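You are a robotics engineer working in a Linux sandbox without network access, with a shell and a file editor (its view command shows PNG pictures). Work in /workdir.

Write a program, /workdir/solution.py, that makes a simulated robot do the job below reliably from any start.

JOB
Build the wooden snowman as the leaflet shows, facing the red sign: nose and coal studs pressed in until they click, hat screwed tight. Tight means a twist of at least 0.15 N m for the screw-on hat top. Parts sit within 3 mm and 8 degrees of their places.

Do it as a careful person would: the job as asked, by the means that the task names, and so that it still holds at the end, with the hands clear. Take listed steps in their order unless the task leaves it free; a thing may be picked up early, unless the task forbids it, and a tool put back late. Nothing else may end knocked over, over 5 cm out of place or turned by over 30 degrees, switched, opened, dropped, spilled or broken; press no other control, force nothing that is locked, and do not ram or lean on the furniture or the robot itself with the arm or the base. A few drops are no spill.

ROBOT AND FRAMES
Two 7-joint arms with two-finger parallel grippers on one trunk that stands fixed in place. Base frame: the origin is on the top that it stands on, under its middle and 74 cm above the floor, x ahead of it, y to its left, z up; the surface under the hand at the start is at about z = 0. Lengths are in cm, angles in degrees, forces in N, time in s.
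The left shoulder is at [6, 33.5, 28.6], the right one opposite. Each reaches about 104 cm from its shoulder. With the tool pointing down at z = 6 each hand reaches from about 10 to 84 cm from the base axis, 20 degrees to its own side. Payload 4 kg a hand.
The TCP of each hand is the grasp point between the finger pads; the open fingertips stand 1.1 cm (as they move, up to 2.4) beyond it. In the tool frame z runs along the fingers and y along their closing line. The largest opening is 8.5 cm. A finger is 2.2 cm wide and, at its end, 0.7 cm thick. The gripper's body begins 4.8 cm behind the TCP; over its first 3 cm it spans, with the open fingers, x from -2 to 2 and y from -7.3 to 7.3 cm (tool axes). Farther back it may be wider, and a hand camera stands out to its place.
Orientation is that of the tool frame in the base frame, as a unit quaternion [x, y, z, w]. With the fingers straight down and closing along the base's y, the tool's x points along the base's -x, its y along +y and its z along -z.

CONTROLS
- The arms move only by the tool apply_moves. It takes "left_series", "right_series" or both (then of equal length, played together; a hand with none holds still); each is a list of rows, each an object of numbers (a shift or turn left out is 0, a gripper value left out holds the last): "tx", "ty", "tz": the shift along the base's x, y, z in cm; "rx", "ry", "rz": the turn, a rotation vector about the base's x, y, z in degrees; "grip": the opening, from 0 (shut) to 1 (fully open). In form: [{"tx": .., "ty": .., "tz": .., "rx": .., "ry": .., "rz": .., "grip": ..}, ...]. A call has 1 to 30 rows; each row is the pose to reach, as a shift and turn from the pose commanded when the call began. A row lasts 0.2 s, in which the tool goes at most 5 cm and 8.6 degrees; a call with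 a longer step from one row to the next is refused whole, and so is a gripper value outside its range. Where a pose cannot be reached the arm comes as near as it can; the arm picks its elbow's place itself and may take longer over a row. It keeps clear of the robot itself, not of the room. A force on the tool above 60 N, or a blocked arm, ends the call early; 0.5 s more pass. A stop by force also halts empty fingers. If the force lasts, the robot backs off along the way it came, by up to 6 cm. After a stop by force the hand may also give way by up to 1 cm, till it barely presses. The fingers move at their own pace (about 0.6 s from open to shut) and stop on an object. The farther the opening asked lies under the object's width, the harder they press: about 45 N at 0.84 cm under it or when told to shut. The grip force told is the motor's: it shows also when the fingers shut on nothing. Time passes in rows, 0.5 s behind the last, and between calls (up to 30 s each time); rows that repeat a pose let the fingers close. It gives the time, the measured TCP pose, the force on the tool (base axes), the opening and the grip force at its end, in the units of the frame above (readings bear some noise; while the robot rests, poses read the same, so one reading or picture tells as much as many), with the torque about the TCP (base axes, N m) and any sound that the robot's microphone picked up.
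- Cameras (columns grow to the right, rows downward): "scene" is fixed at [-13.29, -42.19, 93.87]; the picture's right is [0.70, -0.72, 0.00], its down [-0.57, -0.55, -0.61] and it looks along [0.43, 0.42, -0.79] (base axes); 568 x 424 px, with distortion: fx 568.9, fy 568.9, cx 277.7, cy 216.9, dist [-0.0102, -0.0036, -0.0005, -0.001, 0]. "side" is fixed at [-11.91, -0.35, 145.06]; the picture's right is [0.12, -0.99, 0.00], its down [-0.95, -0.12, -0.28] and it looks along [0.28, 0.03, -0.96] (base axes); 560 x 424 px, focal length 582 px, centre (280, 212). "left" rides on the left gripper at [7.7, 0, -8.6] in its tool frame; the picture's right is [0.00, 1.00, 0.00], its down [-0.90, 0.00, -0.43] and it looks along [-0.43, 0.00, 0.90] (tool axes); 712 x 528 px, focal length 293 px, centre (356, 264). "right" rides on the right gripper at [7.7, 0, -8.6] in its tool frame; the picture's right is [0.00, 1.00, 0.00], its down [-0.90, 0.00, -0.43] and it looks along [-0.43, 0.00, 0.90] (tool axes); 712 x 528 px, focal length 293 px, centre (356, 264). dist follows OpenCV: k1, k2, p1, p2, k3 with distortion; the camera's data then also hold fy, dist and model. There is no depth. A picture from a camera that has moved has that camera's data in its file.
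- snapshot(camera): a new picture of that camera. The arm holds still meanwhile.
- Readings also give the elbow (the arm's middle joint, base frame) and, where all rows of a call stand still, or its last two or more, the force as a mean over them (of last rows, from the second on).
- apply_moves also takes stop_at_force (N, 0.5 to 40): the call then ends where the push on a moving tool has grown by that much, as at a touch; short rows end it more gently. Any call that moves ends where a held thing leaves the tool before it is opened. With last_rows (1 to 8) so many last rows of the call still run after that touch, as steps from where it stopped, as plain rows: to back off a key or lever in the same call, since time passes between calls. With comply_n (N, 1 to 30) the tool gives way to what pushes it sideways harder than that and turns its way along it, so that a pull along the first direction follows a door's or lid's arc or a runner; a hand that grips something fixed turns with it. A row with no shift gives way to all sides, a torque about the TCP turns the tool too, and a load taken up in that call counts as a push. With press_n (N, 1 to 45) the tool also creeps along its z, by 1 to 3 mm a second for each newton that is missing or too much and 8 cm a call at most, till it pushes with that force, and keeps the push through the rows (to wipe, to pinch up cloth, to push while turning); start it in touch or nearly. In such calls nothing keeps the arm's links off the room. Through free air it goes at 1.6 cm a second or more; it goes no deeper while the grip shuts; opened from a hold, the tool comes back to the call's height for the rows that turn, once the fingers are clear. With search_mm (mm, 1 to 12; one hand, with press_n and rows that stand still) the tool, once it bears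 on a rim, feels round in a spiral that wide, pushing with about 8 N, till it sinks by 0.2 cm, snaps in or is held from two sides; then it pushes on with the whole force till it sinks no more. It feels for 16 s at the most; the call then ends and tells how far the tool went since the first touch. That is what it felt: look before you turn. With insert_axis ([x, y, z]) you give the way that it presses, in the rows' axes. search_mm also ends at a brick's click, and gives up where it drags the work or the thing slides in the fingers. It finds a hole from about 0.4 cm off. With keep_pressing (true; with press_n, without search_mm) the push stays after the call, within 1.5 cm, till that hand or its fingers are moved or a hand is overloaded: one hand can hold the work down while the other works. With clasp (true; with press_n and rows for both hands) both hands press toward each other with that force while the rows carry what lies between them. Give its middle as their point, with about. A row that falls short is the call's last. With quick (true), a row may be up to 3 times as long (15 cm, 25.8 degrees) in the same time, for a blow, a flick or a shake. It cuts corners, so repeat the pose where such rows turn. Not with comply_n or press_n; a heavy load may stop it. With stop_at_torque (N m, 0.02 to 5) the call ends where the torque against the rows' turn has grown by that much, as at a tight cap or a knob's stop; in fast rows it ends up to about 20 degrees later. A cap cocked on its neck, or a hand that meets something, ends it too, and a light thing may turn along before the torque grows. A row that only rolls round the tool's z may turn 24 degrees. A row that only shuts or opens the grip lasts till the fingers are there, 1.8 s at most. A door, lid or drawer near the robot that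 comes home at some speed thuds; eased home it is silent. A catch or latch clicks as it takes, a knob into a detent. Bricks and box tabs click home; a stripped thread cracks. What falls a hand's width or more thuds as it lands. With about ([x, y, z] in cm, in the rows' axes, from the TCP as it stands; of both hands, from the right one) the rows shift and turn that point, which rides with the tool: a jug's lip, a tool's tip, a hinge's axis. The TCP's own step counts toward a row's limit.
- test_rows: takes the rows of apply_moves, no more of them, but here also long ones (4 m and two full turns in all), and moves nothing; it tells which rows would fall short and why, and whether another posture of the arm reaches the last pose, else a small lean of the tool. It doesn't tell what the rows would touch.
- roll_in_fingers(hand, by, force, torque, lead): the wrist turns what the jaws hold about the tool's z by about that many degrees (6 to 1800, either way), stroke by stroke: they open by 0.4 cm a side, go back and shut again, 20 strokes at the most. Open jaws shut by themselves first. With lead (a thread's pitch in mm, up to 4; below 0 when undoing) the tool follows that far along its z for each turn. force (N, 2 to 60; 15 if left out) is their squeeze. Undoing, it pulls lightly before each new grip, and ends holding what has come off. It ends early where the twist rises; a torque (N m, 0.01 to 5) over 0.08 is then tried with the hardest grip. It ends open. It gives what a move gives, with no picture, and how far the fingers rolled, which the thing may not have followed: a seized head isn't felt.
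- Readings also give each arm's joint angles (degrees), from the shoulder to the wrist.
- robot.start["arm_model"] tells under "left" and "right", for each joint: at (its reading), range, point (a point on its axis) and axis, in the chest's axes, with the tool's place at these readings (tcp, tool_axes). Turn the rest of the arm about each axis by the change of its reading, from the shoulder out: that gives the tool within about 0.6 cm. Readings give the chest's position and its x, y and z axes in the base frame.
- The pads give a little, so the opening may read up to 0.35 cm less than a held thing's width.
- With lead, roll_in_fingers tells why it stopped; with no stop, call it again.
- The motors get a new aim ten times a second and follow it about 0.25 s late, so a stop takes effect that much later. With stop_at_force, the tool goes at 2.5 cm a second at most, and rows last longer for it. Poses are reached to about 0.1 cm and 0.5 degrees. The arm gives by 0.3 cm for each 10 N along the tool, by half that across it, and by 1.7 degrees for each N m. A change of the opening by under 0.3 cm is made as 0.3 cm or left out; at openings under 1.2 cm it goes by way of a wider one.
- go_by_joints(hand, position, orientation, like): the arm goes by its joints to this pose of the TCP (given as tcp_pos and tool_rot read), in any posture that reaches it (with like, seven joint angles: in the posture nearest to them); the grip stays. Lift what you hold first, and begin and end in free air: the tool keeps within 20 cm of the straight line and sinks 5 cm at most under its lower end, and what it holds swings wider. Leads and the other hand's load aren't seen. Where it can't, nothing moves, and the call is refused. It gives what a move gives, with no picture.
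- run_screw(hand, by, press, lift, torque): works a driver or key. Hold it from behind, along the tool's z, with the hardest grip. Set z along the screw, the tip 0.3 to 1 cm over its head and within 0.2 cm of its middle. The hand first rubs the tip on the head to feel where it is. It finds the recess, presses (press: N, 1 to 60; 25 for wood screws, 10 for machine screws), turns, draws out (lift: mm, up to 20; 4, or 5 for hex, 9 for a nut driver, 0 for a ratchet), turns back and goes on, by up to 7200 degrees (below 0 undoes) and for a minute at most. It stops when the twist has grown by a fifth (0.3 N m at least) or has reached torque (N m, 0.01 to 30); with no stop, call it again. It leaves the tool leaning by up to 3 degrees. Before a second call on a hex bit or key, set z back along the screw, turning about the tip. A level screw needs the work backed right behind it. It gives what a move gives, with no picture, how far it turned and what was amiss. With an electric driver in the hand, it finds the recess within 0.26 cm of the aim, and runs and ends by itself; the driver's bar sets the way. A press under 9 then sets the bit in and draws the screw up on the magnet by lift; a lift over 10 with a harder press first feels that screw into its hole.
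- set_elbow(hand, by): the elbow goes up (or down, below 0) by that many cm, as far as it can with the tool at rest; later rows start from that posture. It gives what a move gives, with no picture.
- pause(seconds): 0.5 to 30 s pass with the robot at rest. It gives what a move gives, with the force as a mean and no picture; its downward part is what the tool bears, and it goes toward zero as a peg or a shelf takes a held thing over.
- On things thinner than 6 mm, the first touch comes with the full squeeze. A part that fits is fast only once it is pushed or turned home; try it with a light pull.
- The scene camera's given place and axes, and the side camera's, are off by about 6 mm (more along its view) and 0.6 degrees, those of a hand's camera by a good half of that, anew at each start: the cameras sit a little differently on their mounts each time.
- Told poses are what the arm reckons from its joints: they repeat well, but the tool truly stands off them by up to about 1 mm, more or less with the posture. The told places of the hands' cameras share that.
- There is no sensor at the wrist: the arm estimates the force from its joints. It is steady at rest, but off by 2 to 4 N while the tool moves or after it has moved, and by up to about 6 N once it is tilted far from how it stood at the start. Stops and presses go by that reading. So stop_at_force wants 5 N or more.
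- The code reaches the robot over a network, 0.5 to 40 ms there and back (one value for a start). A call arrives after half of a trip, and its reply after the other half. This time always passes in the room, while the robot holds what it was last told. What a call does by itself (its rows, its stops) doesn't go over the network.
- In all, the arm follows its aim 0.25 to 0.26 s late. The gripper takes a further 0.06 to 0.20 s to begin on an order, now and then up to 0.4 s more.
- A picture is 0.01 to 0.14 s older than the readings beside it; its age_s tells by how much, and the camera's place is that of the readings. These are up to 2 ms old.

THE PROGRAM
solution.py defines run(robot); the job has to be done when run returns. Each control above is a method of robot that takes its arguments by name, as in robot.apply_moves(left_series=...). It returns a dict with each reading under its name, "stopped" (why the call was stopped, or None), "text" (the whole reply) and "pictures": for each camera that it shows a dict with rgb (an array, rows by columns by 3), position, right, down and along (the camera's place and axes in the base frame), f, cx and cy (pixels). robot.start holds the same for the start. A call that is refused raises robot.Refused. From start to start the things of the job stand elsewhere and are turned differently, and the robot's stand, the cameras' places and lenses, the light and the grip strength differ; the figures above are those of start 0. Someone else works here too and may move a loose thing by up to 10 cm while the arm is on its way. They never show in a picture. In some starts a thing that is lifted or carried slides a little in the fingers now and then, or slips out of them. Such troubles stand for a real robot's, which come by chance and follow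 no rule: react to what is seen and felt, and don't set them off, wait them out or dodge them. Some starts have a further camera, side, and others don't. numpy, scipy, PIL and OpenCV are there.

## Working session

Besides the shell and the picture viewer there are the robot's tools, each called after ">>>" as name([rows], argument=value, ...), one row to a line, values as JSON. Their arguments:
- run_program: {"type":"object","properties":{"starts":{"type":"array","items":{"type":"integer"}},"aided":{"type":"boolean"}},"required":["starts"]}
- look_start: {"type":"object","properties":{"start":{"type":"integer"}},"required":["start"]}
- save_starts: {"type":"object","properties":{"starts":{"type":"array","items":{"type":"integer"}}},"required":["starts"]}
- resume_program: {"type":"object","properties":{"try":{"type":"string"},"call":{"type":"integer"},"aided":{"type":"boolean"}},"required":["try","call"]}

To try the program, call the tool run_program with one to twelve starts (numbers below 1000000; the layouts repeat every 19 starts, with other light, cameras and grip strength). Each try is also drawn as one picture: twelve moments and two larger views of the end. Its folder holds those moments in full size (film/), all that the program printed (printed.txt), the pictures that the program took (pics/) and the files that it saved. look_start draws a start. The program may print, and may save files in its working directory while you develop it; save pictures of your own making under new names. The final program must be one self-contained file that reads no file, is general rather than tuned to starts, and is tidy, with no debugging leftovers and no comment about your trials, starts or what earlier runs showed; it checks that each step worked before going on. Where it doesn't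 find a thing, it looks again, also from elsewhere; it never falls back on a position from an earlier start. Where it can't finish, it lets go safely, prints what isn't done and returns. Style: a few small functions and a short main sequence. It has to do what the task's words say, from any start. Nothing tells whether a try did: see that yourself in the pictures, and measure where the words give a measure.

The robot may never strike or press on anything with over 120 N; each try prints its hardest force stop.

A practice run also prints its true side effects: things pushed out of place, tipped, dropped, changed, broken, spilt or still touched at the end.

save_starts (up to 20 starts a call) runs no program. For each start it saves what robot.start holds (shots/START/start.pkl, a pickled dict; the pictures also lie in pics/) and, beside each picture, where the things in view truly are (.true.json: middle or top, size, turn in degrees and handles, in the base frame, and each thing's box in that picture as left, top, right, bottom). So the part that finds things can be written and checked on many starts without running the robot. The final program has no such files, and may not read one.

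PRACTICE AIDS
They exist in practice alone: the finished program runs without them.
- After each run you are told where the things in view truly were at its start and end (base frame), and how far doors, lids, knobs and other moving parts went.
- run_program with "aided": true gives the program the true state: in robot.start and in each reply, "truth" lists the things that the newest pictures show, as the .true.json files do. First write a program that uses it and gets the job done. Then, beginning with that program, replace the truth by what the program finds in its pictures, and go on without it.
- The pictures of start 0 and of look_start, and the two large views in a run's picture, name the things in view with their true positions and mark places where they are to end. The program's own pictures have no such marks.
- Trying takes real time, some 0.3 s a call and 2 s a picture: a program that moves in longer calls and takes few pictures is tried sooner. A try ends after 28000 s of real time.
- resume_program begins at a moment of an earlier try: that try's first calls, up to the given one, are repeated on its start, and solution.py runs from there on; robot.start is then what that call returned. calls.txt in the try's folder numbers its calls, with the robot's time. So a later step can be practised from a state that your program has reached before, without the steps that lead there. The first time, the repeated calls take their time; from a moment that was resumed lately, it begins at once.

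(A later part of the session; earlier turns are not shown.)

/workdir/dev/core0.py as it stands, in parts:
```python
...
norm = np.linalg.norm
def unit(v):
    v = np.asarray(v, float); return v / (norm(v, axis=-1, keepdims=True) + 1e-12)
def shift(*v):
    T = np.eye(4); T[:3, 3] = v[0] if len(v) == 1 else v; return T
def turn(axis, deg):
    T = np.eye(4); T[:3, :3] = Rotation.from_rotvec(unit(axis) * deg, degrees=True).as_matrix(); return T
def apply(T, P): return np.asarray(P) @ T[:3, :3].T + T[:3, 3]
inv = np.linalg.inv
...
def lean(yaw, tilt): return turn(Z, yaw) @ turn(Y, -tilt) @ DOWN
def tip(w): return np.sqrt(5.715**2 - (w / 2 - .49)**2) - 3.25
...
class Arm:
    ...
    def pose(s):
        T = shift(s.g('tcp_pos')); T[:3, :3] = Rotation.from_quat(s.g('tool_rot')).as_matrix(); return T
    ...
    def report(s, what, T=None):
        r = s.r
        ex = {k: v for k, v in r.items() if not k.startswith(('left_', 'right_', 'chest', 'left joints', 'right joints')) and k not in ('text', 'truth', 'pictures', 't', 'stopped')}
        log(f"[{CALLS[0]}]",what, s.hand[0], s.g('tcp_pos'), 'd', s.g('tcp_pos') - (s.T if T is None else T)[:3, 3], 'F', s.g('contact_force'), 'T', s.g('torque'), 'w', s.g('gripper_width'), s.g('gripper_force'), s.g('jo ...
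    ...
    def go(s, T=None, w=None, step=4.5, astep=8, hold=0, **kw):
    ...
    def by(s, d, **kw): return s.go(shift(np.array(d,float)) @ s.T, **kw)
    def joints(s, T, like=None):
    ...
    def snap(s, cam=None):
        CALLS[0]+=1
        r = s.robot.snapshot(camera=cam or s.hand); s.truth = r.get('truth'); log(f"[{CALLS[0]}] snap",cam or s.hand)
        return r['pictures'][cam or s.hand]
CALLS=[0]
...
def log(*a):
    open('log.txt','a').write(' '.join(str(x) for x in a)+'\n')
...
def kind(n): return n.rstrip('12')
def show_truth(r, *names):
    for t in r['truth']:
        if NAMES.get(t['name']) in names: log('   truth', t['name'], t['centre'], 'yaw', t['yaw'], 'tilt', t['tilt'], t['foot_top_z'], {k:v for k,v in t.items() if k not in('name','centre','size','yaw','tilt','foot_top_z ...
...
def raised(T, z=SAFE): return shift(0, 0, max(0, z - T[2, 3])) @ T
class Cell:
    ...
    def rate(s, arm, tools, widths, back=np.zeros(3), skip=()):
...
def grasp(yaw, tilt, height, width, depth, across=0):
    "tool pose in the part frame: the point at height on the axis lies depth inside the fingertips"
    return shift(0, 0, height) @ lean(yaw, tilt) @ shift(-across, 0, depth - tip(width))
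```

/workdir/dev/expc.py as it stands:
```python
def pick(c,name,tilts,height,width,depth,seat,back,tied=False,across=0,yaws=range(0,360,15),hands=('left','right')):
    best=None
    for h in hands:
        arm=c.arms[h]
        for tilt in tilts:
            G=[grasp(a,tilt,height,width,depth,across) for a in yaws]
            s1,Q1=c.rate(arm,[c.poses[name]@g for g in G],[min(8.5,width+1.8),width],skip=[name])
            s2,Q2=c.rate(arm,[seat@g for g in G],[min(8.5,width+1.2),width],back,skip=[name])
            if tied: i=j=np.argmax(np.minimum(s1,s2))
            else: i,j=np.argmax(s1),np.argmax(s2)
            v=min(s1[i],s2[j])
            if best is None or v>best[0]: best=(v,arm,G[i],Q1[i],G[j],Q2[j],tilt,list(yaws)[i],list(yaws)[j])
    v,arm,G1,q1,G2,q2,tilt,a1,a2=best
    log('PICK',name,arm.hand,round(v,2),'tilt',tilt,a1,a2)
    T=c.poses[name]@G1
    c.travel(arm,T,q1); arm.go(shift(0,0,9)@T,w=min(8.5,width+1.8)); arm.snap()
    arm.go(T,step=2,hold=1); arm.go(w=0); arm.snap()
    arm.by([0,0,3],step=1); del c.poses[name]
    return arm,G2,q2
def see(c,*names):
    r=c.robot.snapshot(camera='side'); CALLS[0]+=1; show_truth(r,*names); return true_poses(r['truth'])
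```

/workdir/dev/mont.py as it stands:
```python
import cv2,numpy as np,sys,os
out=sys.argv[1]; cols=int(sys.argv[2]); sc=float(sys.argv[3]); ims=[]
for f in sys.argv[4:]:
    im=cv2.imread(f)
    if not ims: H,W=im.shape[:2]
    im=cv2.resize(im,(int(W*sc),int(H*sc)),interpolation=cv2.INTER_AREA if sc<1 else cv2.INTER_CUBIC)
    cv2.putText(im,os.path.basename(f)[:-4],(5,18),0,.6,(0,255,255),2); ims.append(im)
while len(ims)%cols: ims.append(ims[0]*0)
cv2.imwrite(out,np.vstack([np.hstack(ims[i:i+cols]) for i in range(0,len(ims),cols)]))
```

>>> resume_program(try="010_start18", call=100, aided=true)

```text
start 18: the program ran to its end; ended at 273 s after 25 calls; force stops 0; side effects: sm head is still touched; sm hat is still touched; picture: runs/011_start18/film.png
truly, at the start (base frame, cm): snowman stand middle [24.8, 15.2, 9.3], turned -7.0 degrees; big snowball middle [25.8, 30.4, 2.7], turned -41.0 degrees; middle snowball middle [34.6, 45.2, 2.3], turned -139.0 degrees; snowman head middle [37.7, 24.4, 1.9], turned -88.0 degrees; knitted scarf ring middle [40.9, 34.3, 0.5], turned 34.0 degrees; top hat brim middle [23.2, -5.2, 0.6], turned -97.0 degrees; twig arm middle [37.6, -4.5, 3.5], turned -1.0 degrees; twig arm middle [37.5, -9.5, 3.5], turned -1.0 degrees; little fir tree middle [24.9, -18.4, 3.6], turned 52.0 degrees; toy broom middle [37.4, -20.5, 4.8], turned -91.0 degrees; screw-on hat top middle [46.6, -10.8, 1.2], turned -78.0 degrees; carrot nose middle [11.8, -0.2, 0.6], turned -37.0 degrees; coal stud middle [27.4, 3.3, 0.7], turned 78.0 degrees; coal stud middle [43.4, 12.7, 0.7], turned 47.0 degrees; snowman leaflet middle [57.6, 14.5, 13.3], turned -94.0 degrees; peg board middle [34.7, -12.5, 0.9], turned -91.0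 degrees
truly, at the end (base frame, cm): snowman stand middle [25.5, 15.4, 9.3], turned -7.0 degrees; big snowball middle [25.5, 15.4, 4.5], turned -9.0 degrees; middle snowball middle [25.5, 15.4, 9.5], turned -109.0 degrees; snowman head middle [25.5, 15.3, 14.4], turned -132.0 degrees; knitted scarf ring middle [25.5, 15.4, 12.1], turned -130.0 degrees; top hat brim middle [45.7, 22.8, 0.6], turned -57.0 degrees; twig arm middle [37.6, -4.5, 3.5], turned -1.0 degrees; twig arm middle [37.5, -9.5, 3.5], turned -1.0 degrees; little fir tree middle [24.9, -18.4, 3.6], turned 52.0 degrees; toy broom middle [37.4, -20.5, 4.8], turned -91.0 degrees; screw-on hat top middle [25.5, 15.4, 19.2], turned 44.0 degrees; carrot nose middle [11.8, -0.2, 0.6], turned -37.0 degrees; coal stud middle [27.4, 3.3, 0.7], turned 78.0 degrees; coal stud middle [43.4, 12.7, 0.7], turned 47.0 degrees; snowman leaflet middle [57.6, 14.5, 13.3], turned -94.0 degrees; peg board middle [34.7, -12.5, 0.9], turned -91.0 degrees
```

```bash
cd /workdir; cut -c1-330 runs/011_start18/log.txt | grep -v "^t:" | head -60; head -30 runs/011_start18/calls.txt | tail -3; grep -c . runs/011_start18/calls.txt
```

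```text
[1] go r [25.49 15.16 21.58] d [ 0.   -0.04  1.49] F [ 0.1 -1.4  1.6] T [-0.05  0.14  0.06] w 2.84 40.0 [67 33 -2 79  1 69 -6] stopped in row 7 (right hand): the force on the tool changed by as much as was asked; the commanded pose now lies on the row's line, as far along as the tool got {'stopped in row 7 (right hand)': "the fo
left_tcp_pos: [10.05, 62.01, 37.99]
left_tool_rot: [0.706, 0.708, 0.002, -0.001]
left_contact_force: [0.9, 1.6, -2.0]
left_torque: [-0.07, 0.13, 0.07]
left_gripper_width: 3.72
left_gripper_force: 0.0
left_joint angles: [-73.2, -3.3, 8.5, 96.3, 0.4, 86.7, -8.5]
left_elbow: [4.8, 30.9, 70.61]
   truth snowman stand [25.1, 15.3, 9.3] yaw -5.0 tilt 0 [0.0, 18.6] 
   truth screw-on hat top [25.5, 15.2, 19.8] yaw -102.0 tilt 0 [18.6, 21.0] 
[3] screw r [25.18 15.41 21.03] d [-0.31  0.25 -0.55] F [-4.8 -2.4 12.1] T [ 0.04  0.05 -0.05] w 2.84 39.9 [  86   35   31   80  -18   70 -130]  
   truth snowman stand [25.1, 15.4, 9.3] yaw -6.0 tilt 0 [0.0, 18.7] 
   truth snowman head [25.2, 15.4, 14.5] yaw -10.0 tilt 90 [12.6, 16.3] 
   truth top hat brim [45.7, 22.8, 0.6] yaw -57.0 tilt 0 [0.0, 1.1] 
   truth screw-on hat top [25.2, 15.4, 19.4] yaw 121.0 tilt 0 [18.2, 20.6] 
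[5] go r [25.16 15.42 21.02] d [-0.02  0.01 -0.01] F [ 0.4 -1.8  0.1] T [ 0.22  0.08 -0.11] w 4.08 0.2 [  86   35   31   80  -18   70 -130]  
[6] go r [25.45 15.19 20.3 ] d [ 0.29 -0.23 -0.72] F [-0.2 -0.7  0.9] T [0.03 0.05 0.05] w 4.08 0.0 [ 35  53 -72  79  50  83 -42]  
[7] go r [25.33 15.26 20.36] d [ 0.17 -0.16 -0.66] F [-3.1  0.2  2.8] T [0.14 0.04 0.01] w 2.84 39.3 [ 35  53 -72  79  50  83 -42]  
[8] screw r [25.19 15.38 20.18] d [ 0.03 -0.04 -0.84] F [-5.9 -0.8 13.5] T [-0.18  0.02  0.09] w 2.84 39.7 [  50   38  -33   79   21   69 -162]  
   truth snowman stand [25.2, 15.4, 9.3] yaw -6.0 tilt 0 [0.0, 18.6] 
   truth snowman head [25.2, 15.4, 14.5] yaw -10.0 tilt 90 [12.6, 16.3] 
   truth top hat brim [45.7, 22.8, 0.6] yaw -57.0 tilt 0 [0.0, 1.1] 
   truth screw-on hat top [25.2, 15.4, 19.3] yaw -18.0 tilt 0 [18.1, 20.5] 
[10] go r [25.29 15.43 20.18] d [0.1  0.05 0.  ] F [-0.9 -0.3  1.4] T [-0.1  -0.01 -0.1 ] w 4.08 0.1 [  50   38  -33   79   21   69 -161]  
[11] go r [25.63 15.24 19.4 ] d [ 0.34 -0.19 -0.78] F [-2.1 -1.1  1.5] T [-0.04 -0.26  0.16] w 4.08 0.0 [ 34  56 -76  79  54  85 -44]  
[12] go r [25.5  15.28 19.51] d [ 0.21 -0.15 -0.67] F [-3.   1.4  3.6] T [ 0.01  0.05 -0.01] w 2.81 39.7 [ 34  56 -76  79  54  85 -44]  
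[13] screw r [25.29 15.38 19.32] d [-0.   -0.05 -0.86] F [-6.6 -3.2 15.9] T [ 0.11 -0.18 -0.02] w 2.84 39.3 [  47   39  -38   80   25   69 -164]  
   truth snowman stand [25.3, 15.4, 9.3] yaw -7.0 tilt 0 [0.0, 18.6] 
   truth snowman head [25.3, 15.4, 14.5] yaw -11.0 tilt 90 [12.6, 16.3] 
   truth top hat brim [45.7, 22.8, 0.6] yaw -57.0 tilt 0 [0.0, 1.1] 
   truth screw-on hat top [25.3, 15.4, 19.2] yaw -159.0 tilt 0 [18.0, 20.4] 
[15] go r [25.3  15.35 19.33] d [ 0.01 -0.03  0.01] F [-2.4 -0.8  0.4] T [-0.05 -0.17  0.01] w 4.05 0.1 [  47   39  -38   80   25   69 -165]  
[16] go r [25.66 15.23 18.53] d [ 0.36 -0.12 -0.8 ] F [-0.4 -0.3  1.6] T [-0.1   0.03  0.08] w 4.05 0.0 [ 33  62 -85  80  62  90 -49]  
[17] go r [25.54 15.29 18.49] d [ 0.24 -0.06 -0.84] F [-2.  -1.   0.5] T [0.05 0.07 0.12] w 2.75 38.4 [ 33  62 -85  80  62  90 -49]  
[18] screw r [25.44 15.38 18.38] d [ 0.14  0.03 -0.95] F [-4.5 -1.7 15.3] T [-0.17  0.01  0.09] w 2.75 38.3 [  42   44  -49   80   34   71 -171]  
   truth snowman stand [25.4, 15.4, 9.3] yaw -7.0 tilt 0 [0.0, 18.6] 
   truth snowman head [25.5, 15.4, 14.4] yaw -113.0 tilt 90 [12.6, 16.3] 
   truth top hat brim [45.7, 22.8, 0.6] yaw -57.0 tilt 0 [0.0, 1.1] 
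   truth screw-on hat top [25.4, 15.4, 19.2] yaw 61.0 tilt 0 [18.0, 20.4] 
[20] go r [25.44 15.37 18.37] d [ 0.   -0.01 -0.01] F [-1.7 -1.2 -0.6] T [-0.02 -0.19 -0.04] w 4.05 0.0 [  42   44  -49   80   34   71 -171]  
[21] go r [25.6  15.19 17.49] d [ 0.16 -0.18 -0.88] F [-0.3 -0.3  0.6] T [ 0.1   0.13 -0.04] w 4.08 0.3 [ 33  63 -84  81  62  89 -49]  
[22] go r [25.44 15.4  18.3 ] d [-0.    0.03 -0.07] F [-4.7 -0.2 13.2] T [-0.02 -0.34 -0.02] w 2.69 39.8 [ 33  62 -85  81  62  89 -49]  
[23] screw r [25.46 15.37 18.3 ] d [ 0.02  0.   -0.07] F [ 0.3 -0.4  2. ] T [-0.16  0.2  -0.06] w 2.69 39.5 [ 33  59 -80  80  58  86 -66] stopped in row 2 (right hand): the torque grew by the amount asked; the commanded pose is now the measured one {'stopped in row 2 (right hand)': 'the torque grew by the amount asked; the comma
   truth snowman stand [25.5, 15.4, 9.3] yaw -7.0 tilt 0 [0.0, 18.6] 
   truth snowman head [25.5, 15.3, 14.4] yaw -132.0 tilt 90 [12.6, 16.3] 
   truth top hat brim [45.7, 22.8, 0.6] yaw -57.0 tilt 0 [0.0, 1.1] 
   truth screw-on hat top [25.5, 15.4, 19.2] yaw 44.0 tilt 0 [18.0, 20.4] 
[25] snap right
28 67.7 s apply_moves
29 71.8 s apply_moves
30 71.8 s snapshot
125
```

View /workdir/runs/011_start18/film.png

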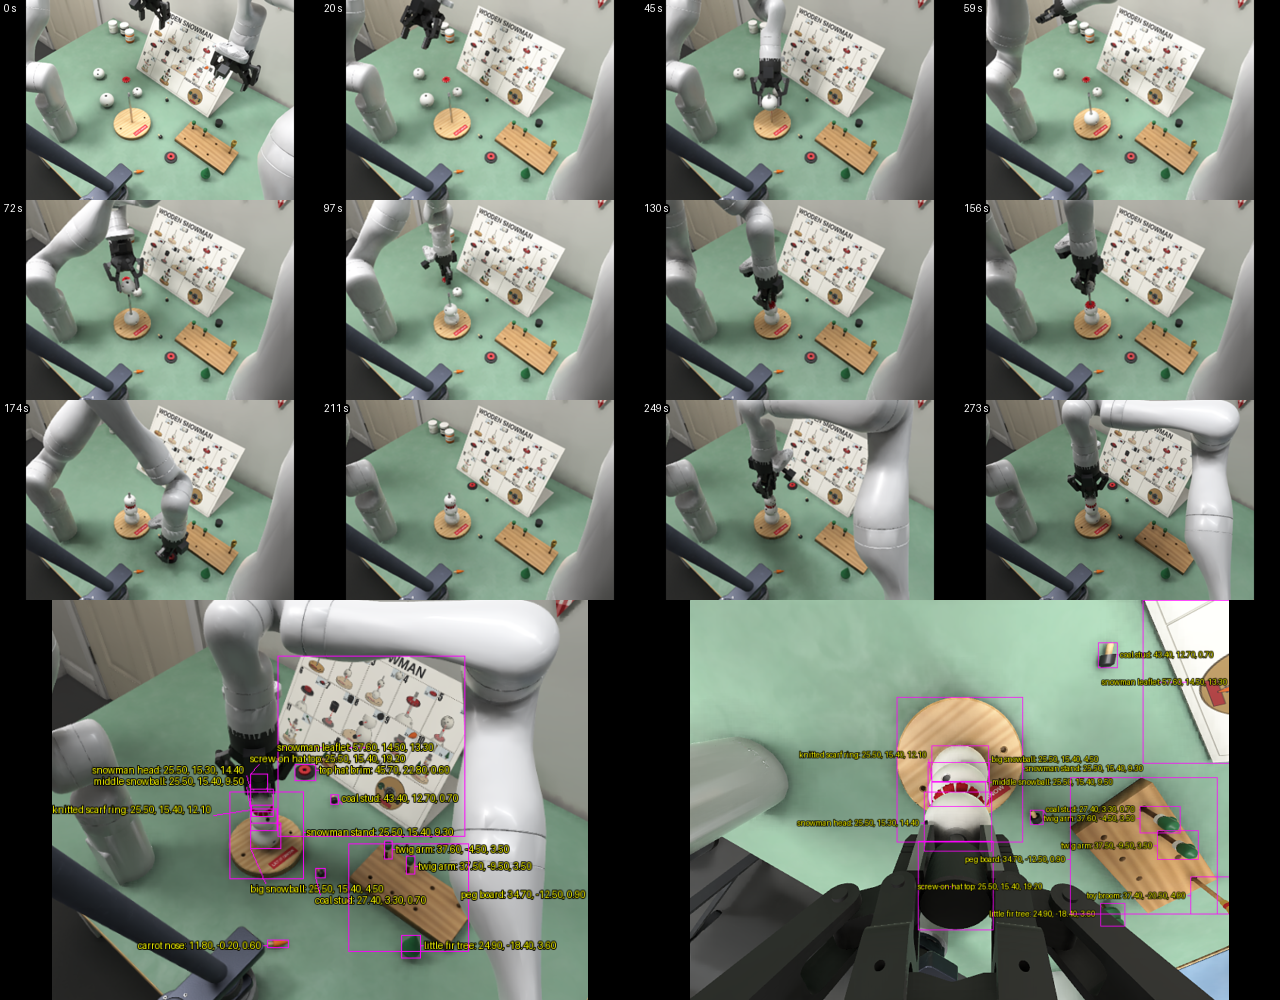

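```bash
cd /workdir; grep "^t:" runs/011_start18/log.txt | cut -c1-900 | sed -n 2,3p;  sed -n 70,100p runs/011_start18/calls.txt | tr '\n' ';'; echo;  sed -n 70,100p runs/010_start18/calls.txt | tr '\n' ';'; ls runs/011_start18 runs/011_start18/pics | head -60; cat runs/011_start18/printed.txt | head
```

```text
t: 235.8 | left_tcp_pos: [10.05, 62.0, 37.99] | left_tool_rot: [0.706, 0.708, 0.002, -0.001] | left_contact_force: [0.9, 1.6, -2.0] | left_torque: [-0.08, 0.14, 0.06] | left_gripper_width: 3.72 | left_gripper_force: 0.0 | left_joint angles: [-73.2, -3.3, 8.5, 96.3, 0.4, 86.7, -8.5] | left_elbow: [4.8, 30.9, 70.61] | right_tcp_pos: [25.18, 15.41, 21.03] | right_tool_rot: [0.784, -0.62, -0.002, -0.002] | right_contact_force: [-4.8, -2.4, 12.1] | right_torque: [0.04, 0.05, -0.05] | right_gripper_width: 2.84 | right_gripper_fo
t: 246.7 | left_tcp_pos: [10.05, 62.01, 37.99] | left_tool_rot: [0.706, 0.708, 0.002, -0.001] | left_contact_force: [0.8, 1.6, -1.9] | left_torque: [-0.08, 0.12, 0.07] | left_gripper_width: 3.72 | left_gripper_force: 0.1 | left_joint angles: [-73.2, -3.3, 8.5, 96.3, 0.4, 86.7, -8.5] | left_elbow: [4.8, 30.9, 70.61] | right_tcp_pos: [25.19, 15.38, 20.18] | right_tool_rot: [0.784, -0.621, 0.0, -0.002] | right_contact_force: [-5.9, -0.8, 13.5] | right_torque: [-0.18, 0.02, 0.09] | right_gripper_width: 2.84 | right_gripper_for
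70 168.2 s apply_moves;71 168.3 s snapshot;72 171.0 s go_by_joints;73 172.6 s apply_moves;74 172.6 s snapshot;75 174.3 s apply_moves;76 175.4 s apply_moves;77 175.5 s snapshot;78 176.6 s apply_moves;79 178.3 s apply_moves;80 180.2 s go_by_joints;81 181.5 s apply_moves;82 181.5 s snapshot;83 182.3 s apply_moves;84 199.4 s apply_moves;85 200.1 s apply_moves;86 201.5 s apply_moves;87 202.7 s apply_moves;88 202.7 s snapshot;89 210.9 s go_by_joints;90 216.5 s go_by_joints;91 218.1 s apply_moves;92 218.1 s snapshot;93 219.8 s apply_moves;94 220.9 s apply_moves;95 221.0 s snapshot;96 222.3 s apply_moves;97 224.2 s apply_moves;98 228.1 s go_by_joints;99 229.4 s apply_moves;100 229.4 s snapshot;
70 183.2 s apply_moves;71 183.2 s snapshot;72 186.2 s go_by_joints;73 187.8 s apply_moves;74 187.8 s snapshot;75 189.5 s apply_moves;76 191.2 s apply_moves;77 191.2 s snapshot;78 192.3 s apply_moves;79 194.1 s apply_moves;80 195.9 s go_by_joints;81 197.2 s apply_moves;82 197.2 s snapshot;83 198.0 s apply_moves;84 216.7 s apply_moves;85 217.4 s apply_moves;86 218.8 s apply_moves;87 219.9 s apply_moves;88 219.9 s snapshot;89 228.1 s go_by_joints;90 233.6 s go_by_joints;91 235.1 s apply_moves;92 235.2 s snapshot;93 236.9 s apply_moves;94 238.3 s apply_moves;95 238.3 s snapshot;96 239.7 s apply_moves;97 241.4 s apply_moves;98 245.3 s go_by_joints;99 246.7 s apply_moves;100 246.7 s snapshot;runs/011_start18:
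calls.txt
film
film.png
log.txt
pics
printed.txt
solution.py

runs/011_start18/pics:
123_right.json
123_right.png
125_side.json
125_side.png
128_side.json
128_side.png
133_side.json
133_side.png
139_side.json
139_side.png
145_side.json
145_side.png
150_side.json
150_side.png
151_right.json
151_right.png
```

```bash
cd /workdir/dev; cat >> expc.py <<'E'
def tail(r): log('    TEXT',' | '.join(l for l in r['text'].split('\n') if not l.startswith(('left_','right_','chest'))))
def hold(c,arm,name,z,w,tilts=(-60,-70,-80,-90)):
    S=c.poses['stand']; best=(-999,)
    for t in tilts:
        T=S@grasp(180,t,z,w,1.2); back=-unit(T[:3,2]*[1,1,0])*6
        sc,Q=c.rate(arm,[T],[w,w+1.6],back,skip=[name])
        log('hold',t,sc)
        if sc[0]>best[0]: best=(sc[0],T,Q[0],back)
    _,T,q,back=best
    arm.joints(raised(shift(back)@T),q); arm.go(shift(back)@T,w=w+1.6); tail(arm.r); arm.go(T,step=1.5,hold=1); tail(arm.r); arm.go(w=0); arm.snap()
    return back
E
cat > exp5.py <<'E'
def run(robot):
    c=Cell(robot,{}); arm=c.arms['right']; o=c.arms['left']
    c.poses=see(c,'stand','big','middle','head','stud'); c.poses.pop('hat',0)
    hold(c,o,'big',4.5,5.7)
    o.go(press_n=20,insert_axis=[0,0,-1],keep_pressing=True,hold=3); tail(o.r)
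    S=see(c,'stand','big','hat')['stand']
    arm.by([S[0,3]-25.5,S[1,3]-15.2,0]); arm.by([0,0,-2.2],step=.2,stop_at_force=6); tail(arm.r)
    see(c,'hat','stand')
    for i in range(4):
        CALLS[0]+=1
        arm.r=robot.roll_in_fingers(hand=arm.hand,by=900,force=15,torque=.22,lead=1.5); arm.report('roll'); arm.T=arm.pose(); tail(arm.r)
        see(c,'hat','stand','head','big','middle','brim'); arm.snap()
        if arm.r['fingers rolled']<880: break
E
cat core0.py expc.py exp5.py > ../solution.py
```

```text
(no output)
```

>>> resume_program(try="010_start18", call=100, aided=true)

```text
start 18: the program ran to its end; ended at 438 s after 20 calls; force stops 0; side effects: sm foot is still touched; picture: runs/012_start18/film.png
truly, at the start (base frame, cm): snowman stand middle [24.8, 15.2, 9.3], turned -7.0 degrees; big snowball middle [25.8, 30.4, 2.7], turned -41.0 degrees; middle snowball middle [34.6, 45.2, 2.3], turned -139.0 degrees; snowman head middle [37.7, 24.4, 1.9], turned -88.0 degrees; knitted scarf ring middle [40.9, 34.3, 0.5], turned 34.0 degrees; top hat brim middle [23.2, -5.2, 0.6], turned -97.0 degrees; twig arm middle [37.6, -4.5, 3.5], turned -1.0 degrees; twig arm middle [37.5, -9.5, 3.5], turned -1.0 degrees; little fir tree middle [24.9, -18.4, 3.6], turned 52.0 degrees; toy broom middle [37.4, -20.5, 4.8], turned -91.0 degrees; screw-on hat top middle [46.6, -10.8, 1.2], turned -78.0 degrees; carrot nose middle [11.8, -0.2, 0.6], turned -37.0 degrees; coal stud middle [27.4, 3.3, 0.7], turned 78.0 degrees; coal stud middle [43.4, 12.7, 0.7], turned 47.0 degrees; snowman leaflet middle [57.6, 14.5, 13.3], turned -94.0 degrees; peg board middle [34.7, -12.5, 0.9], turned -91.0 degrees
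truly, at the end (base frame, cm): snowman stand middle [24.9, 15.0, 9.3], turned -5.0 degrees; big snowball middle [24.9, 15.0, 4.5], turned -6.0 degrees; middle snowball middle [24.9, 15.1, 9.5], turned -7.0 degrees; snowman head middle [24.9, 15.1, 14.5], turned -3.0 degrees; knitted scarf ring middle [24.9, 15.0, 12.2], turned -23.0 degrees; top hat brim middle [45.7, 22.8, 0.6], turned -57.0 degrees; twig arm middle [37.6, -4.5, 3.5], turned -1.0 degrees; twig arm middle [37.5, -9.5, 3.5], turned -1.0 degrees; little fir tree middle [24.9, -18.4, 3.6], turned 52.0 degrees; toy broom middle [37.4, -20.5, 4.8], turned -91.0 degrees; screw-on hat top middle [24.9, 15.0, 18.6], turned 79.0 degrees; carrot nose middle [11.8, -0.2, 0.6], turned -37.0 degrees; coal stud middle [27.4, 3.3, 0.7], turned 78.0 degrees; coal stud middle [43.4, 12.7, 0.7], turned 47.0 degrees; peg board middle [34.7, -12.5, 0.9], turned -91.0 degrees; snowman leaflet middle [57.6, 14.5, 13.3], turned -94.0 degrees
```

```bash
cd /workdir; cut -c1-420 runs/012_start18/log.txt
```

```text
   truth snowman stand [25.1, 15.3, 9.3] yaw -5.0 tilt 0 [0.0, 18.6] 
   truth big snowball [25.1, 15.3, 4.5] yaw -6.0 tilt 90 [1.8, 7.2] 
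   truth middle snowball [25.1, 15.3, 9.5] yaw -7.0 tilt 90 [7.2, 11.7] 
   truth snowman head [25.1, 15.3, 14.5] yaw -3.0 tilt 90 [12.6, 16.3] 
   truth coal stud [27.4, 3.3, 0.7] yaw 78.0 tilt 90 [0.0, 1.4] 
   truth coal stud [43.4, 12.7, 0.7] yaw 47.0 tilt 90 [0.0, 1.4] 
hold -60 [-50.]
hold -70 [1.89]
hold -80 [0.98]
hold -90 [-99.]
refused it found no way there; nothing moved
[3] go l [25.59 21.97  4.73] d [-0.09 -0.01 -0.03] F [ 0.9  2.1 -0.1] T [-0.16  0.06  0.1 ] w 7.33 0.0 [ -34   67    6  132  -55   62 -160]  
    TEXT t: 234.8 | left joints allow a turn about the tool's z of: [360.0, -40.0]
[4] go l [25.06 16.06  4.77] d [-0.1   0.05  0.01] F [ 1.1  1.9 -0.1] T [-0.05  0.15 -0.08] w 7.33 0.1 [ -30   70   -1  138  -68   56 -153]  
    TEXT t: 236.3 | left joints allow a turn about the tool's z of: [360.0, -30.0]
[5] go l [25.1  16.03  4.78] d [-0.06  0.02  0.02] F [ 2.4  1.3 -1.2] T [-0.21  0.23 -0.3 ] w 5.71 39.5 [ -30   70   -1  138  -68   56 -153]  
[6] snap left
[7] go l [25.09 16.03  4.75] d [-0.07  0.02 -0.01] F [ 5.2  7.3 20.2] T [-0.33  0.31 -0.34] w 5.71 39.3 [ -30   70    0  138  -68   57 -152]  
    TEXT t: 239.3 | left joints allow a turn about the tool's z of: [360.0, -30.0]
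   truth snowman stand [25.1, 15.3, 9.3] yaw -5.0 tilt 0 [0.0, 18.6] 
   truth big snowball [25.0, 15.3, 4.5] yaw -6.0 tilt 90 [1.8, 7.2] 
   truth screw-on hat top [25.5, 15.2, 20.5] yaw -102.0 tilt 0 [19.3, 21.7] 
[9] go r [25.07 15.29 22.3 ] d [-0.04 -0.    0.02] F [ 0.6 -1.8 -0.1] T [ 0.14  0.24 -0.04] w 2.84 39.3 [67 32 -2 78  1 70 -6]  
[10] go r [25.1  15.29 21.37] d [-0.01 -0.    1.29] F [-1.7 -0.2  0.4] T [-0.1  -0.13  0.03] w 2.84 39.7 [67 33 -2 79  1 68 -6] stopped in row 8 (right hand): the force on the tool changed by as much as was asked; the commanded pose now lies on the row's line, as far along as the tool got {'stopped in row 8 (right hand)': "the force on the tool changed by as much as was asked; the commanded pose now lies on the row's
    TEXT t: 242.2 | right joints allow a turn about the tool's z of: [200.0, -220.0] | stopped in row 8 (right hand): the force on the tool changed by as much as was asked; the commanded pose now lies on the row's line, as far along as the tool got
   truth snowman stand [25.1, 15.3, 9.3] yaw -5.0 tilt 0 [0.0, 18.6] 
   truth screw-on hat top [25.1, 15.3, 19.6] yaw -102.0 tilt 0 [18.4, 20.8] 
[12] roll r [24.96 15.09 21.14] d [-0.14 -0.2  -0.23] F [-0.1 -1.3  0. ] T [ 0.02  0.02 -0.07] w 4.2 0.0 [  84   34   27   80  -16   70 -173]  {'fingers rolled': 900.0, 'strokes': 6}
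    TEXT t: 304.2 | fingers rolled: 900.0 | strokes: 6
   truth snowman stand [25.0, 15.1, 9.3] yaw -5.0 tilt 0 [0.0, 18.6] 
   truth big snowball [25.0, 15.1, 4.5] yaw -6.0 tilt 90 [1.8, 7.2] 
   truth middle snowball [25.0, 15.2, 9.5] yaw -7.0 tilt 90 [7.2, 11.7] 
   truth snowman head [25.0, 15.2, 14.5] yaw -3.0 tilt 90 [12.6, 16.3] 
   truth top hat brim [45.7, 22.8, 0.6] yaw -57.0 tilt 0 [0.0, 1.1] 
   truth screw-on hat top [25.0, 15.1, 19.1] yaw 79.0 tilt 0 [17.9, 20.3] 
[14] snap right
[15] roll r [24.97 15.14 20.91] d [ 0.01  0.05 -0.23] F [-0.2 -1.1  0.2] T [ 0.07 -0.03 -0.09] w 4.2 0.1 [  83   34   25   81  -15   68 -174]  {'fingers rolled': 900.0, 'strokes': 6}
    TEXT t: 376.4 | fingers rolled: 900.0 | strokes: 6
   truth snowman stand [25.0, 15.1, 9.3] yaw -5.0 tilt 0 [0.0, 18.6] 
   truth big snowball [24.9, 15.1, 4.5] yaw -6.0 tilt 90 [1.8, 7.2] 
   truth middle snowball [25.0, 15.1, 9.5] yaw -7.0 tilt 90 [7.2, 11.7] 
   truth snowman head [25.0, 15.1, 14.5] yaw -3.0 tilt 90 [12.6, 16.3] 
   truth top hat brim [45.7, 22.8, 0.6] yaw -57.0 tilt 0 [0.0, 1.1] 
   truth screw-on hat top [25.0, 15.1, 18.8] yaw -101.0 tilt 0 [17.6, 20.0] 
[17] snap right
[18] roll r [24.94 15.03 20.8 ] d [-0.03 -0.11 -0.11] F [ 0.7 -1.4  1.5] T [0.06 0.19 0.02] w 4.2 0.0 [ 58  33 -17  81  10  66 -23] the twist at the wrist rose to the torque asked for {'fingers rolled': 541.0, 'strokes': 6}
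    TEXT t: 438.0 | fingers rolled: 541.0 | strokes: 6 | stopped: the twist at the wrist rose to the torque asked for
   truth snowman stand [24.9, 15.0, 9.3] yaw -5.0 tilt 0 [0.0, 18.6] 
   truth big snowball [24.9, 15.0, 4.5] yaw -6.0 tilt 90 [1.8, 7.2] 
   truth middle snowball [24.9, 15.1, 9.5] yaw -7.0 tilt 90 [7.2, 11.7] 
   truth snowman head [24.9, 15.1, 14.5] yaw -3.0 tilt 90 [12.6, 16.3] 
   truth top hat brim [45.7, 22.8, 0.6] yaw -57.0 tilt 0 [0.0, 1.1] 
   truth screw-on hat top [24.9, 15.0, 18.6] yaw 79.0 tilt 0 [17.4, 19.8] 
[20] snap right
```

```bash
cd /workdir/dev; cat > exp6.py <<'E'
def near(P,k,xy): 
    L=[T for n,T in P.items() if kind(n)==k]; return min(L,key=lambda T:norm(T[:2,3]-xy))
def run(robot):
    c=Cell(robot,{}); arm=c.arms['right']; o=c.arms['left']
    arm.by([-.4,.1,0]); arm.by([0,0,-1],step=.2,stop_at_force=6); arm.go(w=4.5); arm.go(raised(arm.T))
    c.poses=see(c,'stand','stud','big'); S=c.poses['stand']; B=c.poses['big']
    P=near(c.poses,'stud',[27,3]); d=-P[:3,2]; yaw=np.degrees(np.arctan2(d[1],d[0]))
    sh=apply(P,[0,0,1.1]); T=shift(sh+[0,0,.15])@lean(yaw,20)@shift(1.1,0,-tip(1.4)); G=inv(P)@T
    arm.go(shift(-d*4)@raised(T),w=3); arm.go(shift(0,0,5)@T); arm.snap(); arm.go(T,step=1,hold=1); arm.snap(); arm.go(w=0); arm.by([0,0,2],step=1); arm.snap(); show_truth({'truth':arm.truth},'stud')
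    hold(c,o,'big',4.5,5.7,(-70,))
    B=see(c,'big','stand')['big']; f=B[:3,0]
    def at(gap,off=(0,0)): return B@shift(2.85+gap,off[0],2.7+off[1])@turn(Y,90)@G
    arm.go(at(3)); arm.snap(); arm.go(at(.3,(.12,.1)),hold=1); arm.snap(); show_truth({'truth':arm.truth},'stud','big')
    arm.go(press_n=25,search_mm=3,insert_axis=(-f).tolist(),hold=1); tail(arm.r); log(inv(B)@arm.pose()@inv(G))
    arm.snap(); show_truth({'truth':arm.truth},'stud','big','stand')
    arm.go(w=2.4); arm.by(f*4); arm.snap(); show_truth({'truth':arm.truth},'stud','big','stand')
E
cat core0.py expc.py exp6.py > ../solution.py
```

```text
(no output)
```

>>> resume_program(try="010_start18", call=100, aided=true)

```text
start 18: the program ran to its end; ended at 274 s after 28 calls; force stops 0; side effects: sm foot is still touched; picture: runs/013_start18/film.png
truly, at the start (base frame, cm): snowman stand middle [24.8, 15.2, 9.3], turned -7.0 degrees; big snowball middle [25.8, 30.4, 2.7], turned -41.0 degrees; middle snowball middle [34.6, 45.2, 2.3], turned -139.0 degrees; snowman head middle [37.7, 24.4, 1.9], turned -88.0 degrees; knitted scarf ring middle [40.9, 34.3, 0.5], turned 34.0 degrees; top hat brim middle [23.2, -5.2, 0.6], turned -97.0 degrees; twig arm middle [37.6, -4.5, 3.5], turned -1.0 degrees; twig arm middle [37.5, -9.5, 3.5], turned -1.0 degrees; little fir tree middle [24.9, -18.4, 3.6], turned 52.0 degrees; toy broom middle [37.4, -20.5, 4.8], turned -91.0 degrees; screw-on hat top middle [46.6, -10.8, 1.2], turned -78.0 degrees; carrot nose middle [11.8, -0.2, 0.6], turned -37.0 degrees; coal stud middle [27.4, 3.3, 0.7], turned 78.0 degrees; coal stud middle [43.4, 12.7, 0.7], turned 47.0 degrees; snowman leaflet middle [57.6, 14.5, 13.3], turned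 -94.0 degrees; peg board middle [34.7, -12.5, 0.9], turned -91.0 degrees
truly, at the end (base frame, cm): snowman stand middle [25.2, 15.8, 9.3], turned -5.0 degrees; big snowball middle [25.3, 15.8, 4.5], turned -5.0 degrees; middle snowball middle [25.2, 15.8, 9.5], turned -7.0 degrees; snowman head middle [25.3, 15.9, 14.5], turned -4.0 degrees; knitted scarf ring middle [25.2, 15.8, 12.2], turned -23.0 degrees; top hat brim middle [45.7, 22.8, 0.6], turned -57.0 degrees; twig arm middle [37.6, -4.5, 3.5], turned -1.0 degrees; twig arm middle [37.5, -9.5, 3.5], turned -1.0 degrees; little fir tree middle [24.9, -18.4, 3.6], turned 52.0 degrees; toy broom middle [37.4, -20.5, 4.8], turned -91.0 degrees; screw-on hat top middle [25.2, 15.8, 19.3], turned -101.0 degrees; carrot nose middle [11.8, -0.2, 0.6], turned -37.0 degrees; coal stud middle [24.2, 7.1, 1.1], turned -17.0 degrees; coal stud middle [43.4, 12.7, 0.7], turned 47.0 degrees; peg board middle [34.7, -12.5, 0.9], turned -91.0 degrees; snowman leaflet middle [57.6, 14.5, 13.3], turned -94.0 degrees
```

```bash
cd /workdir; cut -c1-360 runs/013_start18/log.txt; python dev/mont.py dev/m.png 3 .75 runs/013_start18/pics/*_right.png runs/013_start18/pics/*_left.png
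```

```text
[1] go r [25.09 15.3  22.3 ] d [-0.02  0.01  0.02] F [-0.3 -0.1  0.5] T [-0.18 -0.03  0.06] w 2.84 40.0 [67 32 -2 78  1 70 -6]  
[2] go r [25.13 15.32 21.38] d [0.02 0.03 0.1 ] F [0.1 0.1 4. ] T [-0.04  0.05 -0.01] w 2.84 40.0 [67 33 -2 79  1 68 -6]  
[3] go r [25.11 15.31 21.28] d [-0.    0.02  0.  ] F [-0.9  0.7  1.5] T [-0.17 -0.06 -0.01] w 4.49 0.1 [67 33 -2 79  1 68 -6]  
[4] go r [25.06 15.27 32.13] d [-0.05 -0.02  0.13] F [-0.2 -0.3  1.2] T [-0.11  0.02 -0.04] w 4.49 0.0 [67 29 -2 65  1 86 -6]  
   truth snowman stand [25.1, 15.3, 9.3] yaw -5.0 tilt 0 [0.0, 18.6] 
   truth big snowball [25.1, 15.3, 4.5] yaw -6.0 tilt 90 [1.8, 7.2] 
   truth coal stud [27.4, 3.3, 0.7] yaw 78.0 tilt 90 [0.0, 1.4] 
   truth coal stud [43.4, 12.7, 0.7] yaw 47.0 tilt 90 [0.0, 1.4] 
[6] go r [26.16 -2.51 31.95] d [ 0.    0.03 -0.05] F [ 0.3 -0.7  1.2] T [-0.17  0.25  0.14] w 2.96 0.0 [  62   -5   13  112  -10   55 -146]  
[7] go r [26.97  1.38  7.75] d [-0.02  0.01 -0.04] F [-2.1 -1.4  2.1] T [-0.03 -0.13 -0.13] w 2.96 0.0 [  45   27   -8  131  -53    6 -102]  
[8] snap right
[9] go r [26.98  1.4   2.77] d [-0.01  0.03 -0.02] F [-1.  -0.4  3.8] T [-0.29 -0.03 -0.05] w 2.96 0.1 [  31   40  -29  133  -51  -11 -101]  
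[10] snap right
[11] go r [26.98  1.4   2.77] d [-0.01  0.03 -0.02] F [-1.1 -0.3  4.2] T [-0.29 -0.03 -0.06] w 1.36 39.8 [  31   40  -29  133  -51  -11 -101]  
[12] go r [26.98  1.42  4.8 ] d [-0.01  0.05  0.01] F [-0.9 -1.6  1.8] T [0.08 0.09 0.09] w 1.36 39.5 [ 34  35 -23 132 -54  -5 -99]  
[13] snap right
   truth coal stud [27.4, 3.3, 2.7] yaw -153.0 tilt 90 [2.0, 3.4] 
   truth coal stud [43.4, 12.7, 0.7] yaw 47.0 tilt 90 [0.0, 1.4] 
hold -70 [1.89]
[14] joints like [-39  16   0 131 137 -94 -23] l [25.72 22.   31.98] d [ 0.04  0.02 -0.02] F [1.1 3.8 0.8] T [-0.13 -0.02 -0.07] w 3.72 0.1 [-37  16   2 131 137 -94 -22]  
[15] go l [25.66 22.01  4.7 ] d [-0.02  0.03 -0.06] F [1.6 2.5 0.7] T [ 0.04  0.   -0.08] w 7.33 0.0 [-40  67  -1 132 128 -57  15]  
    TEXT t: 259.9 | left joints allow a turn about the tool's z of: [210.0, -220.0]
[16] go l [25.05 15.99  4.78] d [-0.11 -0.02  0.02] F [1.2 3.9 1.2] T [-0.04  0.01 -0.03] w 7.33 0.1 [-36  71  -9 138 114 -48  23]  
    TEXT t: 261.4 | left joints allow a turn about the tool's z of: [220.0, -210.0]
[17] go l [25.17 16.05  4.79] d [0.01 0.04 0.03] F [0.8 1.8 2.1] T [ 0.09 -0.04  0.01] w 5.71 39.6 [-36  70  -9 138 114 -48  23]  
[18] snap left
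   truth snowman stand [25.1, 15.3, 9.3] yaw -5.0 tilt 0 [0.0, 18.6] 
   truth big snowball [25.1, 15.3, 4.5] yaw -5.0 tilt 90 [1.8, 7.2] 
[20] go r [24.33  6.38  6.62] d [-0.   -0.13  0.03] F [-1.1 -1.   1.4] T [0.   0.14 0.01] w 0.0 32.3 [  56   31   -4  126  -55    8 -100] stopped in row 2 (right hand): the held thing left the tool; the commanded pose is now the measured one {'stopped in row 2 (right hand)': 'the held thing left the tool; the commanded pose is now the measured one'}
[21] snap right
[22] go r [24.69  9.23  6.71] d [0.   0.04 0.02] F [-0.8 -2.5  1.3] T [0.19 0.05 0.05] w 0.0 31.6 [  62   32    2  122  -53   12 -105]  
[23] snap right
   truth big snowball [25.1, 15.3, 4.5] yaw -5.0 tilt 90 [1.8, 7.2] 
   truth coal stud [24.2, 7.1, 1.1] yaw -17.0 tilt 146 [-0.2, 2.3] 
   truth coal stud [43.4, 12.7, 0.7] yaw 47.0 tilt 90 [0.0, 1.4] 
[24] go r [24.96 11.39  6.9 ] d [0.27 2.2  0.21] F [-0.5 -2.   0.9] T [ 0.15 -0.1   0.07] w 0.0 31.9 [  79   36   22  111  -40   28 -123] stopped in row 2 (right hand): it sank and bears again, or is held from two sides; the commanded pose is now the measured one {'the right tool went since the first touch': [0.14, 0.66, 0.24], 'stopped in row 2 (right hand)
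    TEXT t: 272.1 | right joints allow a turn about the tool's z of: [70.0, -360.0] | the right tool went since the first touch: [0.14, 0.66, 0.24] | stopped in row 2 (right hand): it sank and bears again, or is held from two sides; the commanded pose is now the measured one
[[ 0.13  0.01  0.99  1.22]
 [-0.    1.   -0.01  0.21]
 [-0.99 -0.    0.13  2.65]
 [ 0.    0.    0.    1.  ]]
[25] snap right
   truth snowman stand [25.2, 15.8, 9.3] yaw -5.0 tilt 0 [0.0, 18.6] 
   truth big snowball [25.3, 15.8, 4.5] yaw -5.0 tilt 90 [1.8, 7.2] 
   truth coal stud [24.2, 7.1, 1.1] yaw -17.0 tilt 146 [-0.2, 2.3] 
   truth coal stud [43.4, 12.7, 0.7] yaw 47.0 tilt 90 [0.0, 1.4] 
[26] go r [24.96 11.4   6.9 ] d [0.   0.01 0.  ] F [ 0.  -2.1  1.4] T [0.24 0.1  0.07] w 2.4 0.1 [  79   36   22  111  -40   28 -123]  
[27] go r [24.6   7.4   6.93] d [-0.01 -0.01  0.03] F [-1.2 -1.6  1.3] T [ 0.04 -0.03 -0.11] w 2.4 0.1 [  76   33   20  118  -42   24 -118]  
[28] snap right
   truth snowman stand [25.2, 15.8, 9.3] yaw -5.0 tilt 0 [0.0, 18.6] 
   truth big snowball [25.3, 15.8, 4.5] yaw -5.0 tilt 89 [1.8, 7.2] 
   truth coal stud [24.2, 7.1, 1.1] yaw -17.0 tilt 146 [-0.2, 2.3] 
   truth coal stud [43.4, 12.7, 0.7] yaw 47.0 tilt 90 [0.0, 1.4] 
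```

View /workdir/dev/m.png

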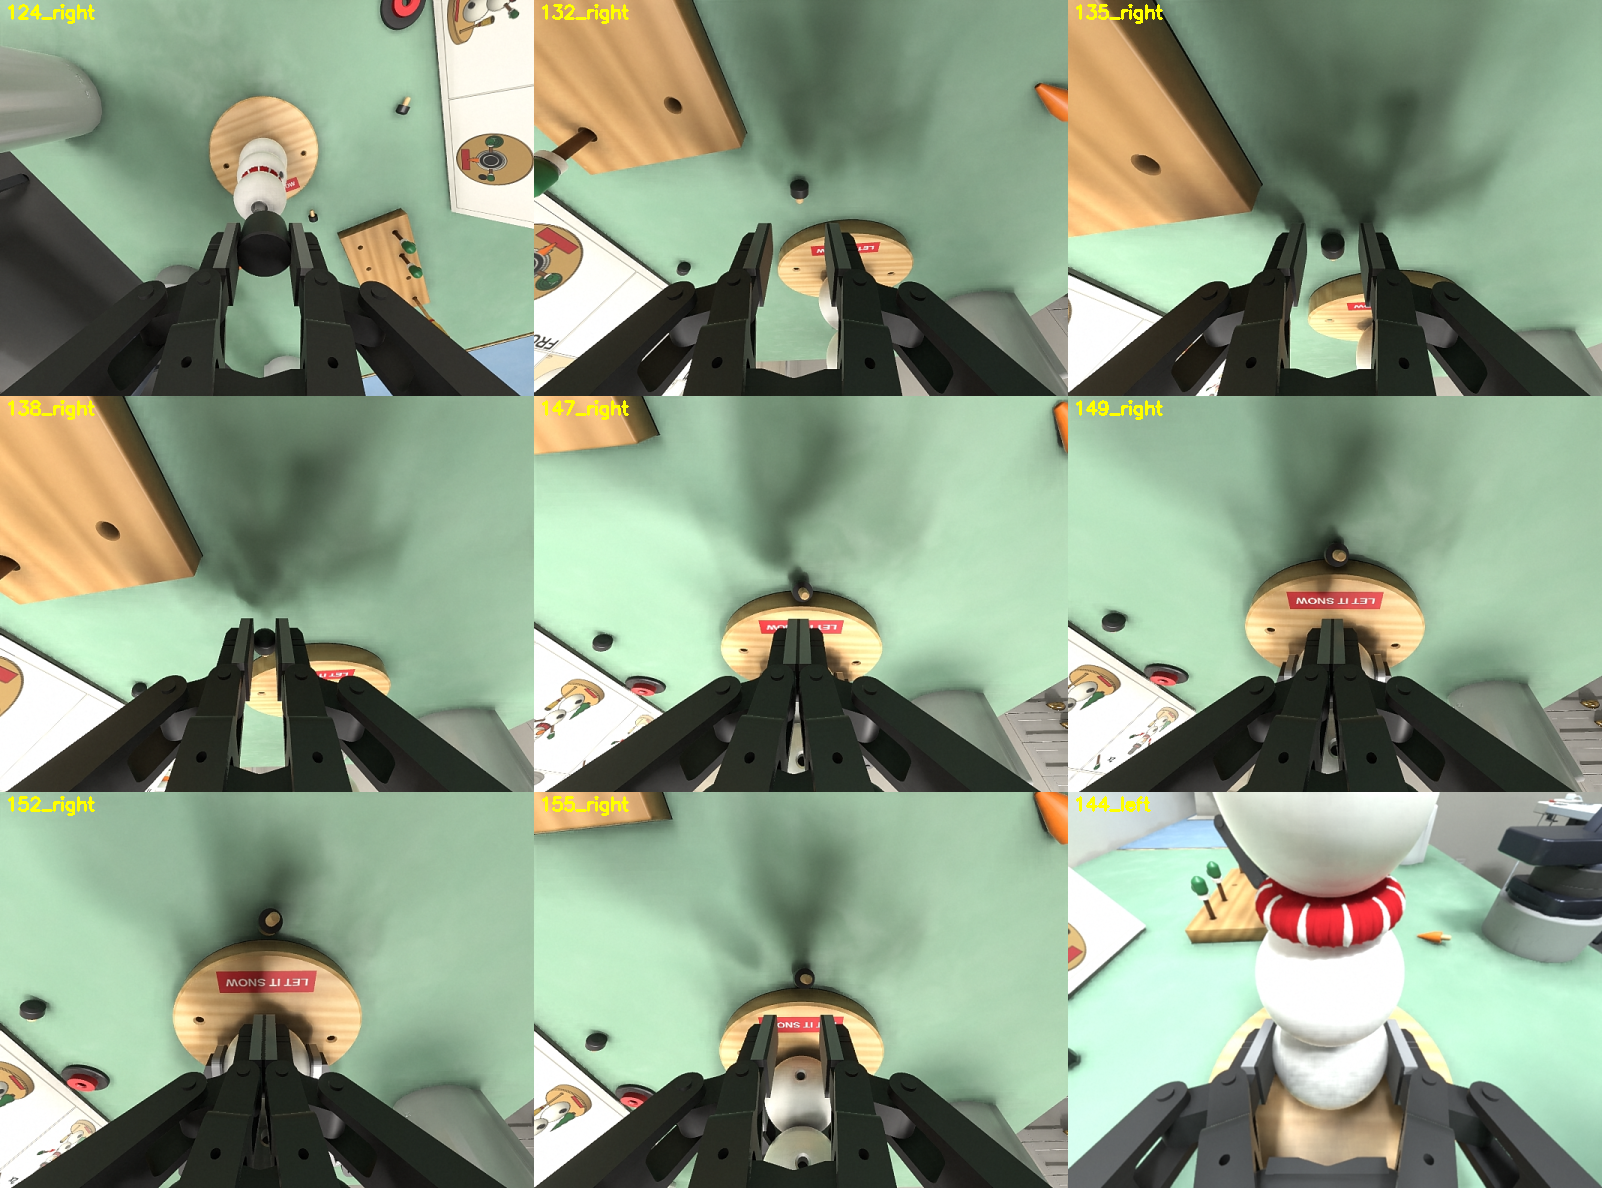

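```bash
cd /workdir/dev; cat > exp6.py <<'E'
def near(P,k,xy): 
    L=[T for n,T in P.items() if kind(n)==k]; return min(L,key=lambda T:norm(T[:2,3]-xy))
def tr(arm,*n): arm.snap(); show_truth({'truth':arm.truth},*n)
def run(robot):
    c=Cell(robot,{}); arm=c.arms['right']; o=c.arms['left']
    arm.by([-.4,.1,0]); arm.by([0,0,-1],step=.2,stop_at_force=6); arm.go(w=4.5); arm.go(raised(arm.T))
    c.poses=see(c,'stand','stud','big'); S=c.poses['stand']; B=c.poses['big']; P0=dict(c.poses)
    for name,R,zc,xy,roll in (('big',2.85,2.7,[27,3],45),('middle',2.45,2.25,[43,12],60)):
        P=near(P0,'stud',xy); d=-P[:3,2]; yaw=np.degrees(np.arctan2(d[1],d[0]))
        sh=apply(P,[0,0,1.05]); T=shift(sh+[0,0,-.55])@lean(yaw,0)@shift(1.1,0,-tip(1.4)); G=inv(P)@T
        arm.go(raised(T),w=3); arm.go(shift(0,0,5)@T); arm.go(T,step=1,hold=1); arm.snap(); arm.go(w=0); arm.by([0,0,2],step=1); tr(arm,'stud')
        if name!='big': arm.by([0,0,8]); arm.go(S@shift(10,0,12)@turn(Y,90)@G,step=3)
        back=hold(c,o,name,P0[name][2,3]+zc,2*R,(-70,) if name=='big' else (-70,-80,-90))
        B=see(c,name,'stand')[name]; f=B[:3,0]
        def at(gap,off=(0,0)): return B@shift(R+gap,off[0],zc+off[1])@turn(X,roll)@turn(Y,90)@G
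        arm.go(at(3),step=2); arm.snap(); arm.go(at(.3,(.12,.1)),hold=1); tr(arm,'stud',name)
        arm.go(press_n=25,search_mm=3,insert_axis=(-f).tolist(),hold=1); tail(arm.r); log(inv(B)@arm.pose()@inv(G))
        tr(arm,'stud',name,'stand')
        arm.go(w=2.4); arm.by(f*4); tr(arm,'stud',name,'stand')
        o.go(w=2*R+1.6); o.by(back); o.go(raised(o.T)); arm.go(raised(arm.T))
        P=see(c,'stand','stud',name); c.poses['stand']=P['stand']
E
cat core0.py expc.py exp6.py > ../solution.py
```

```text
(no output)
```

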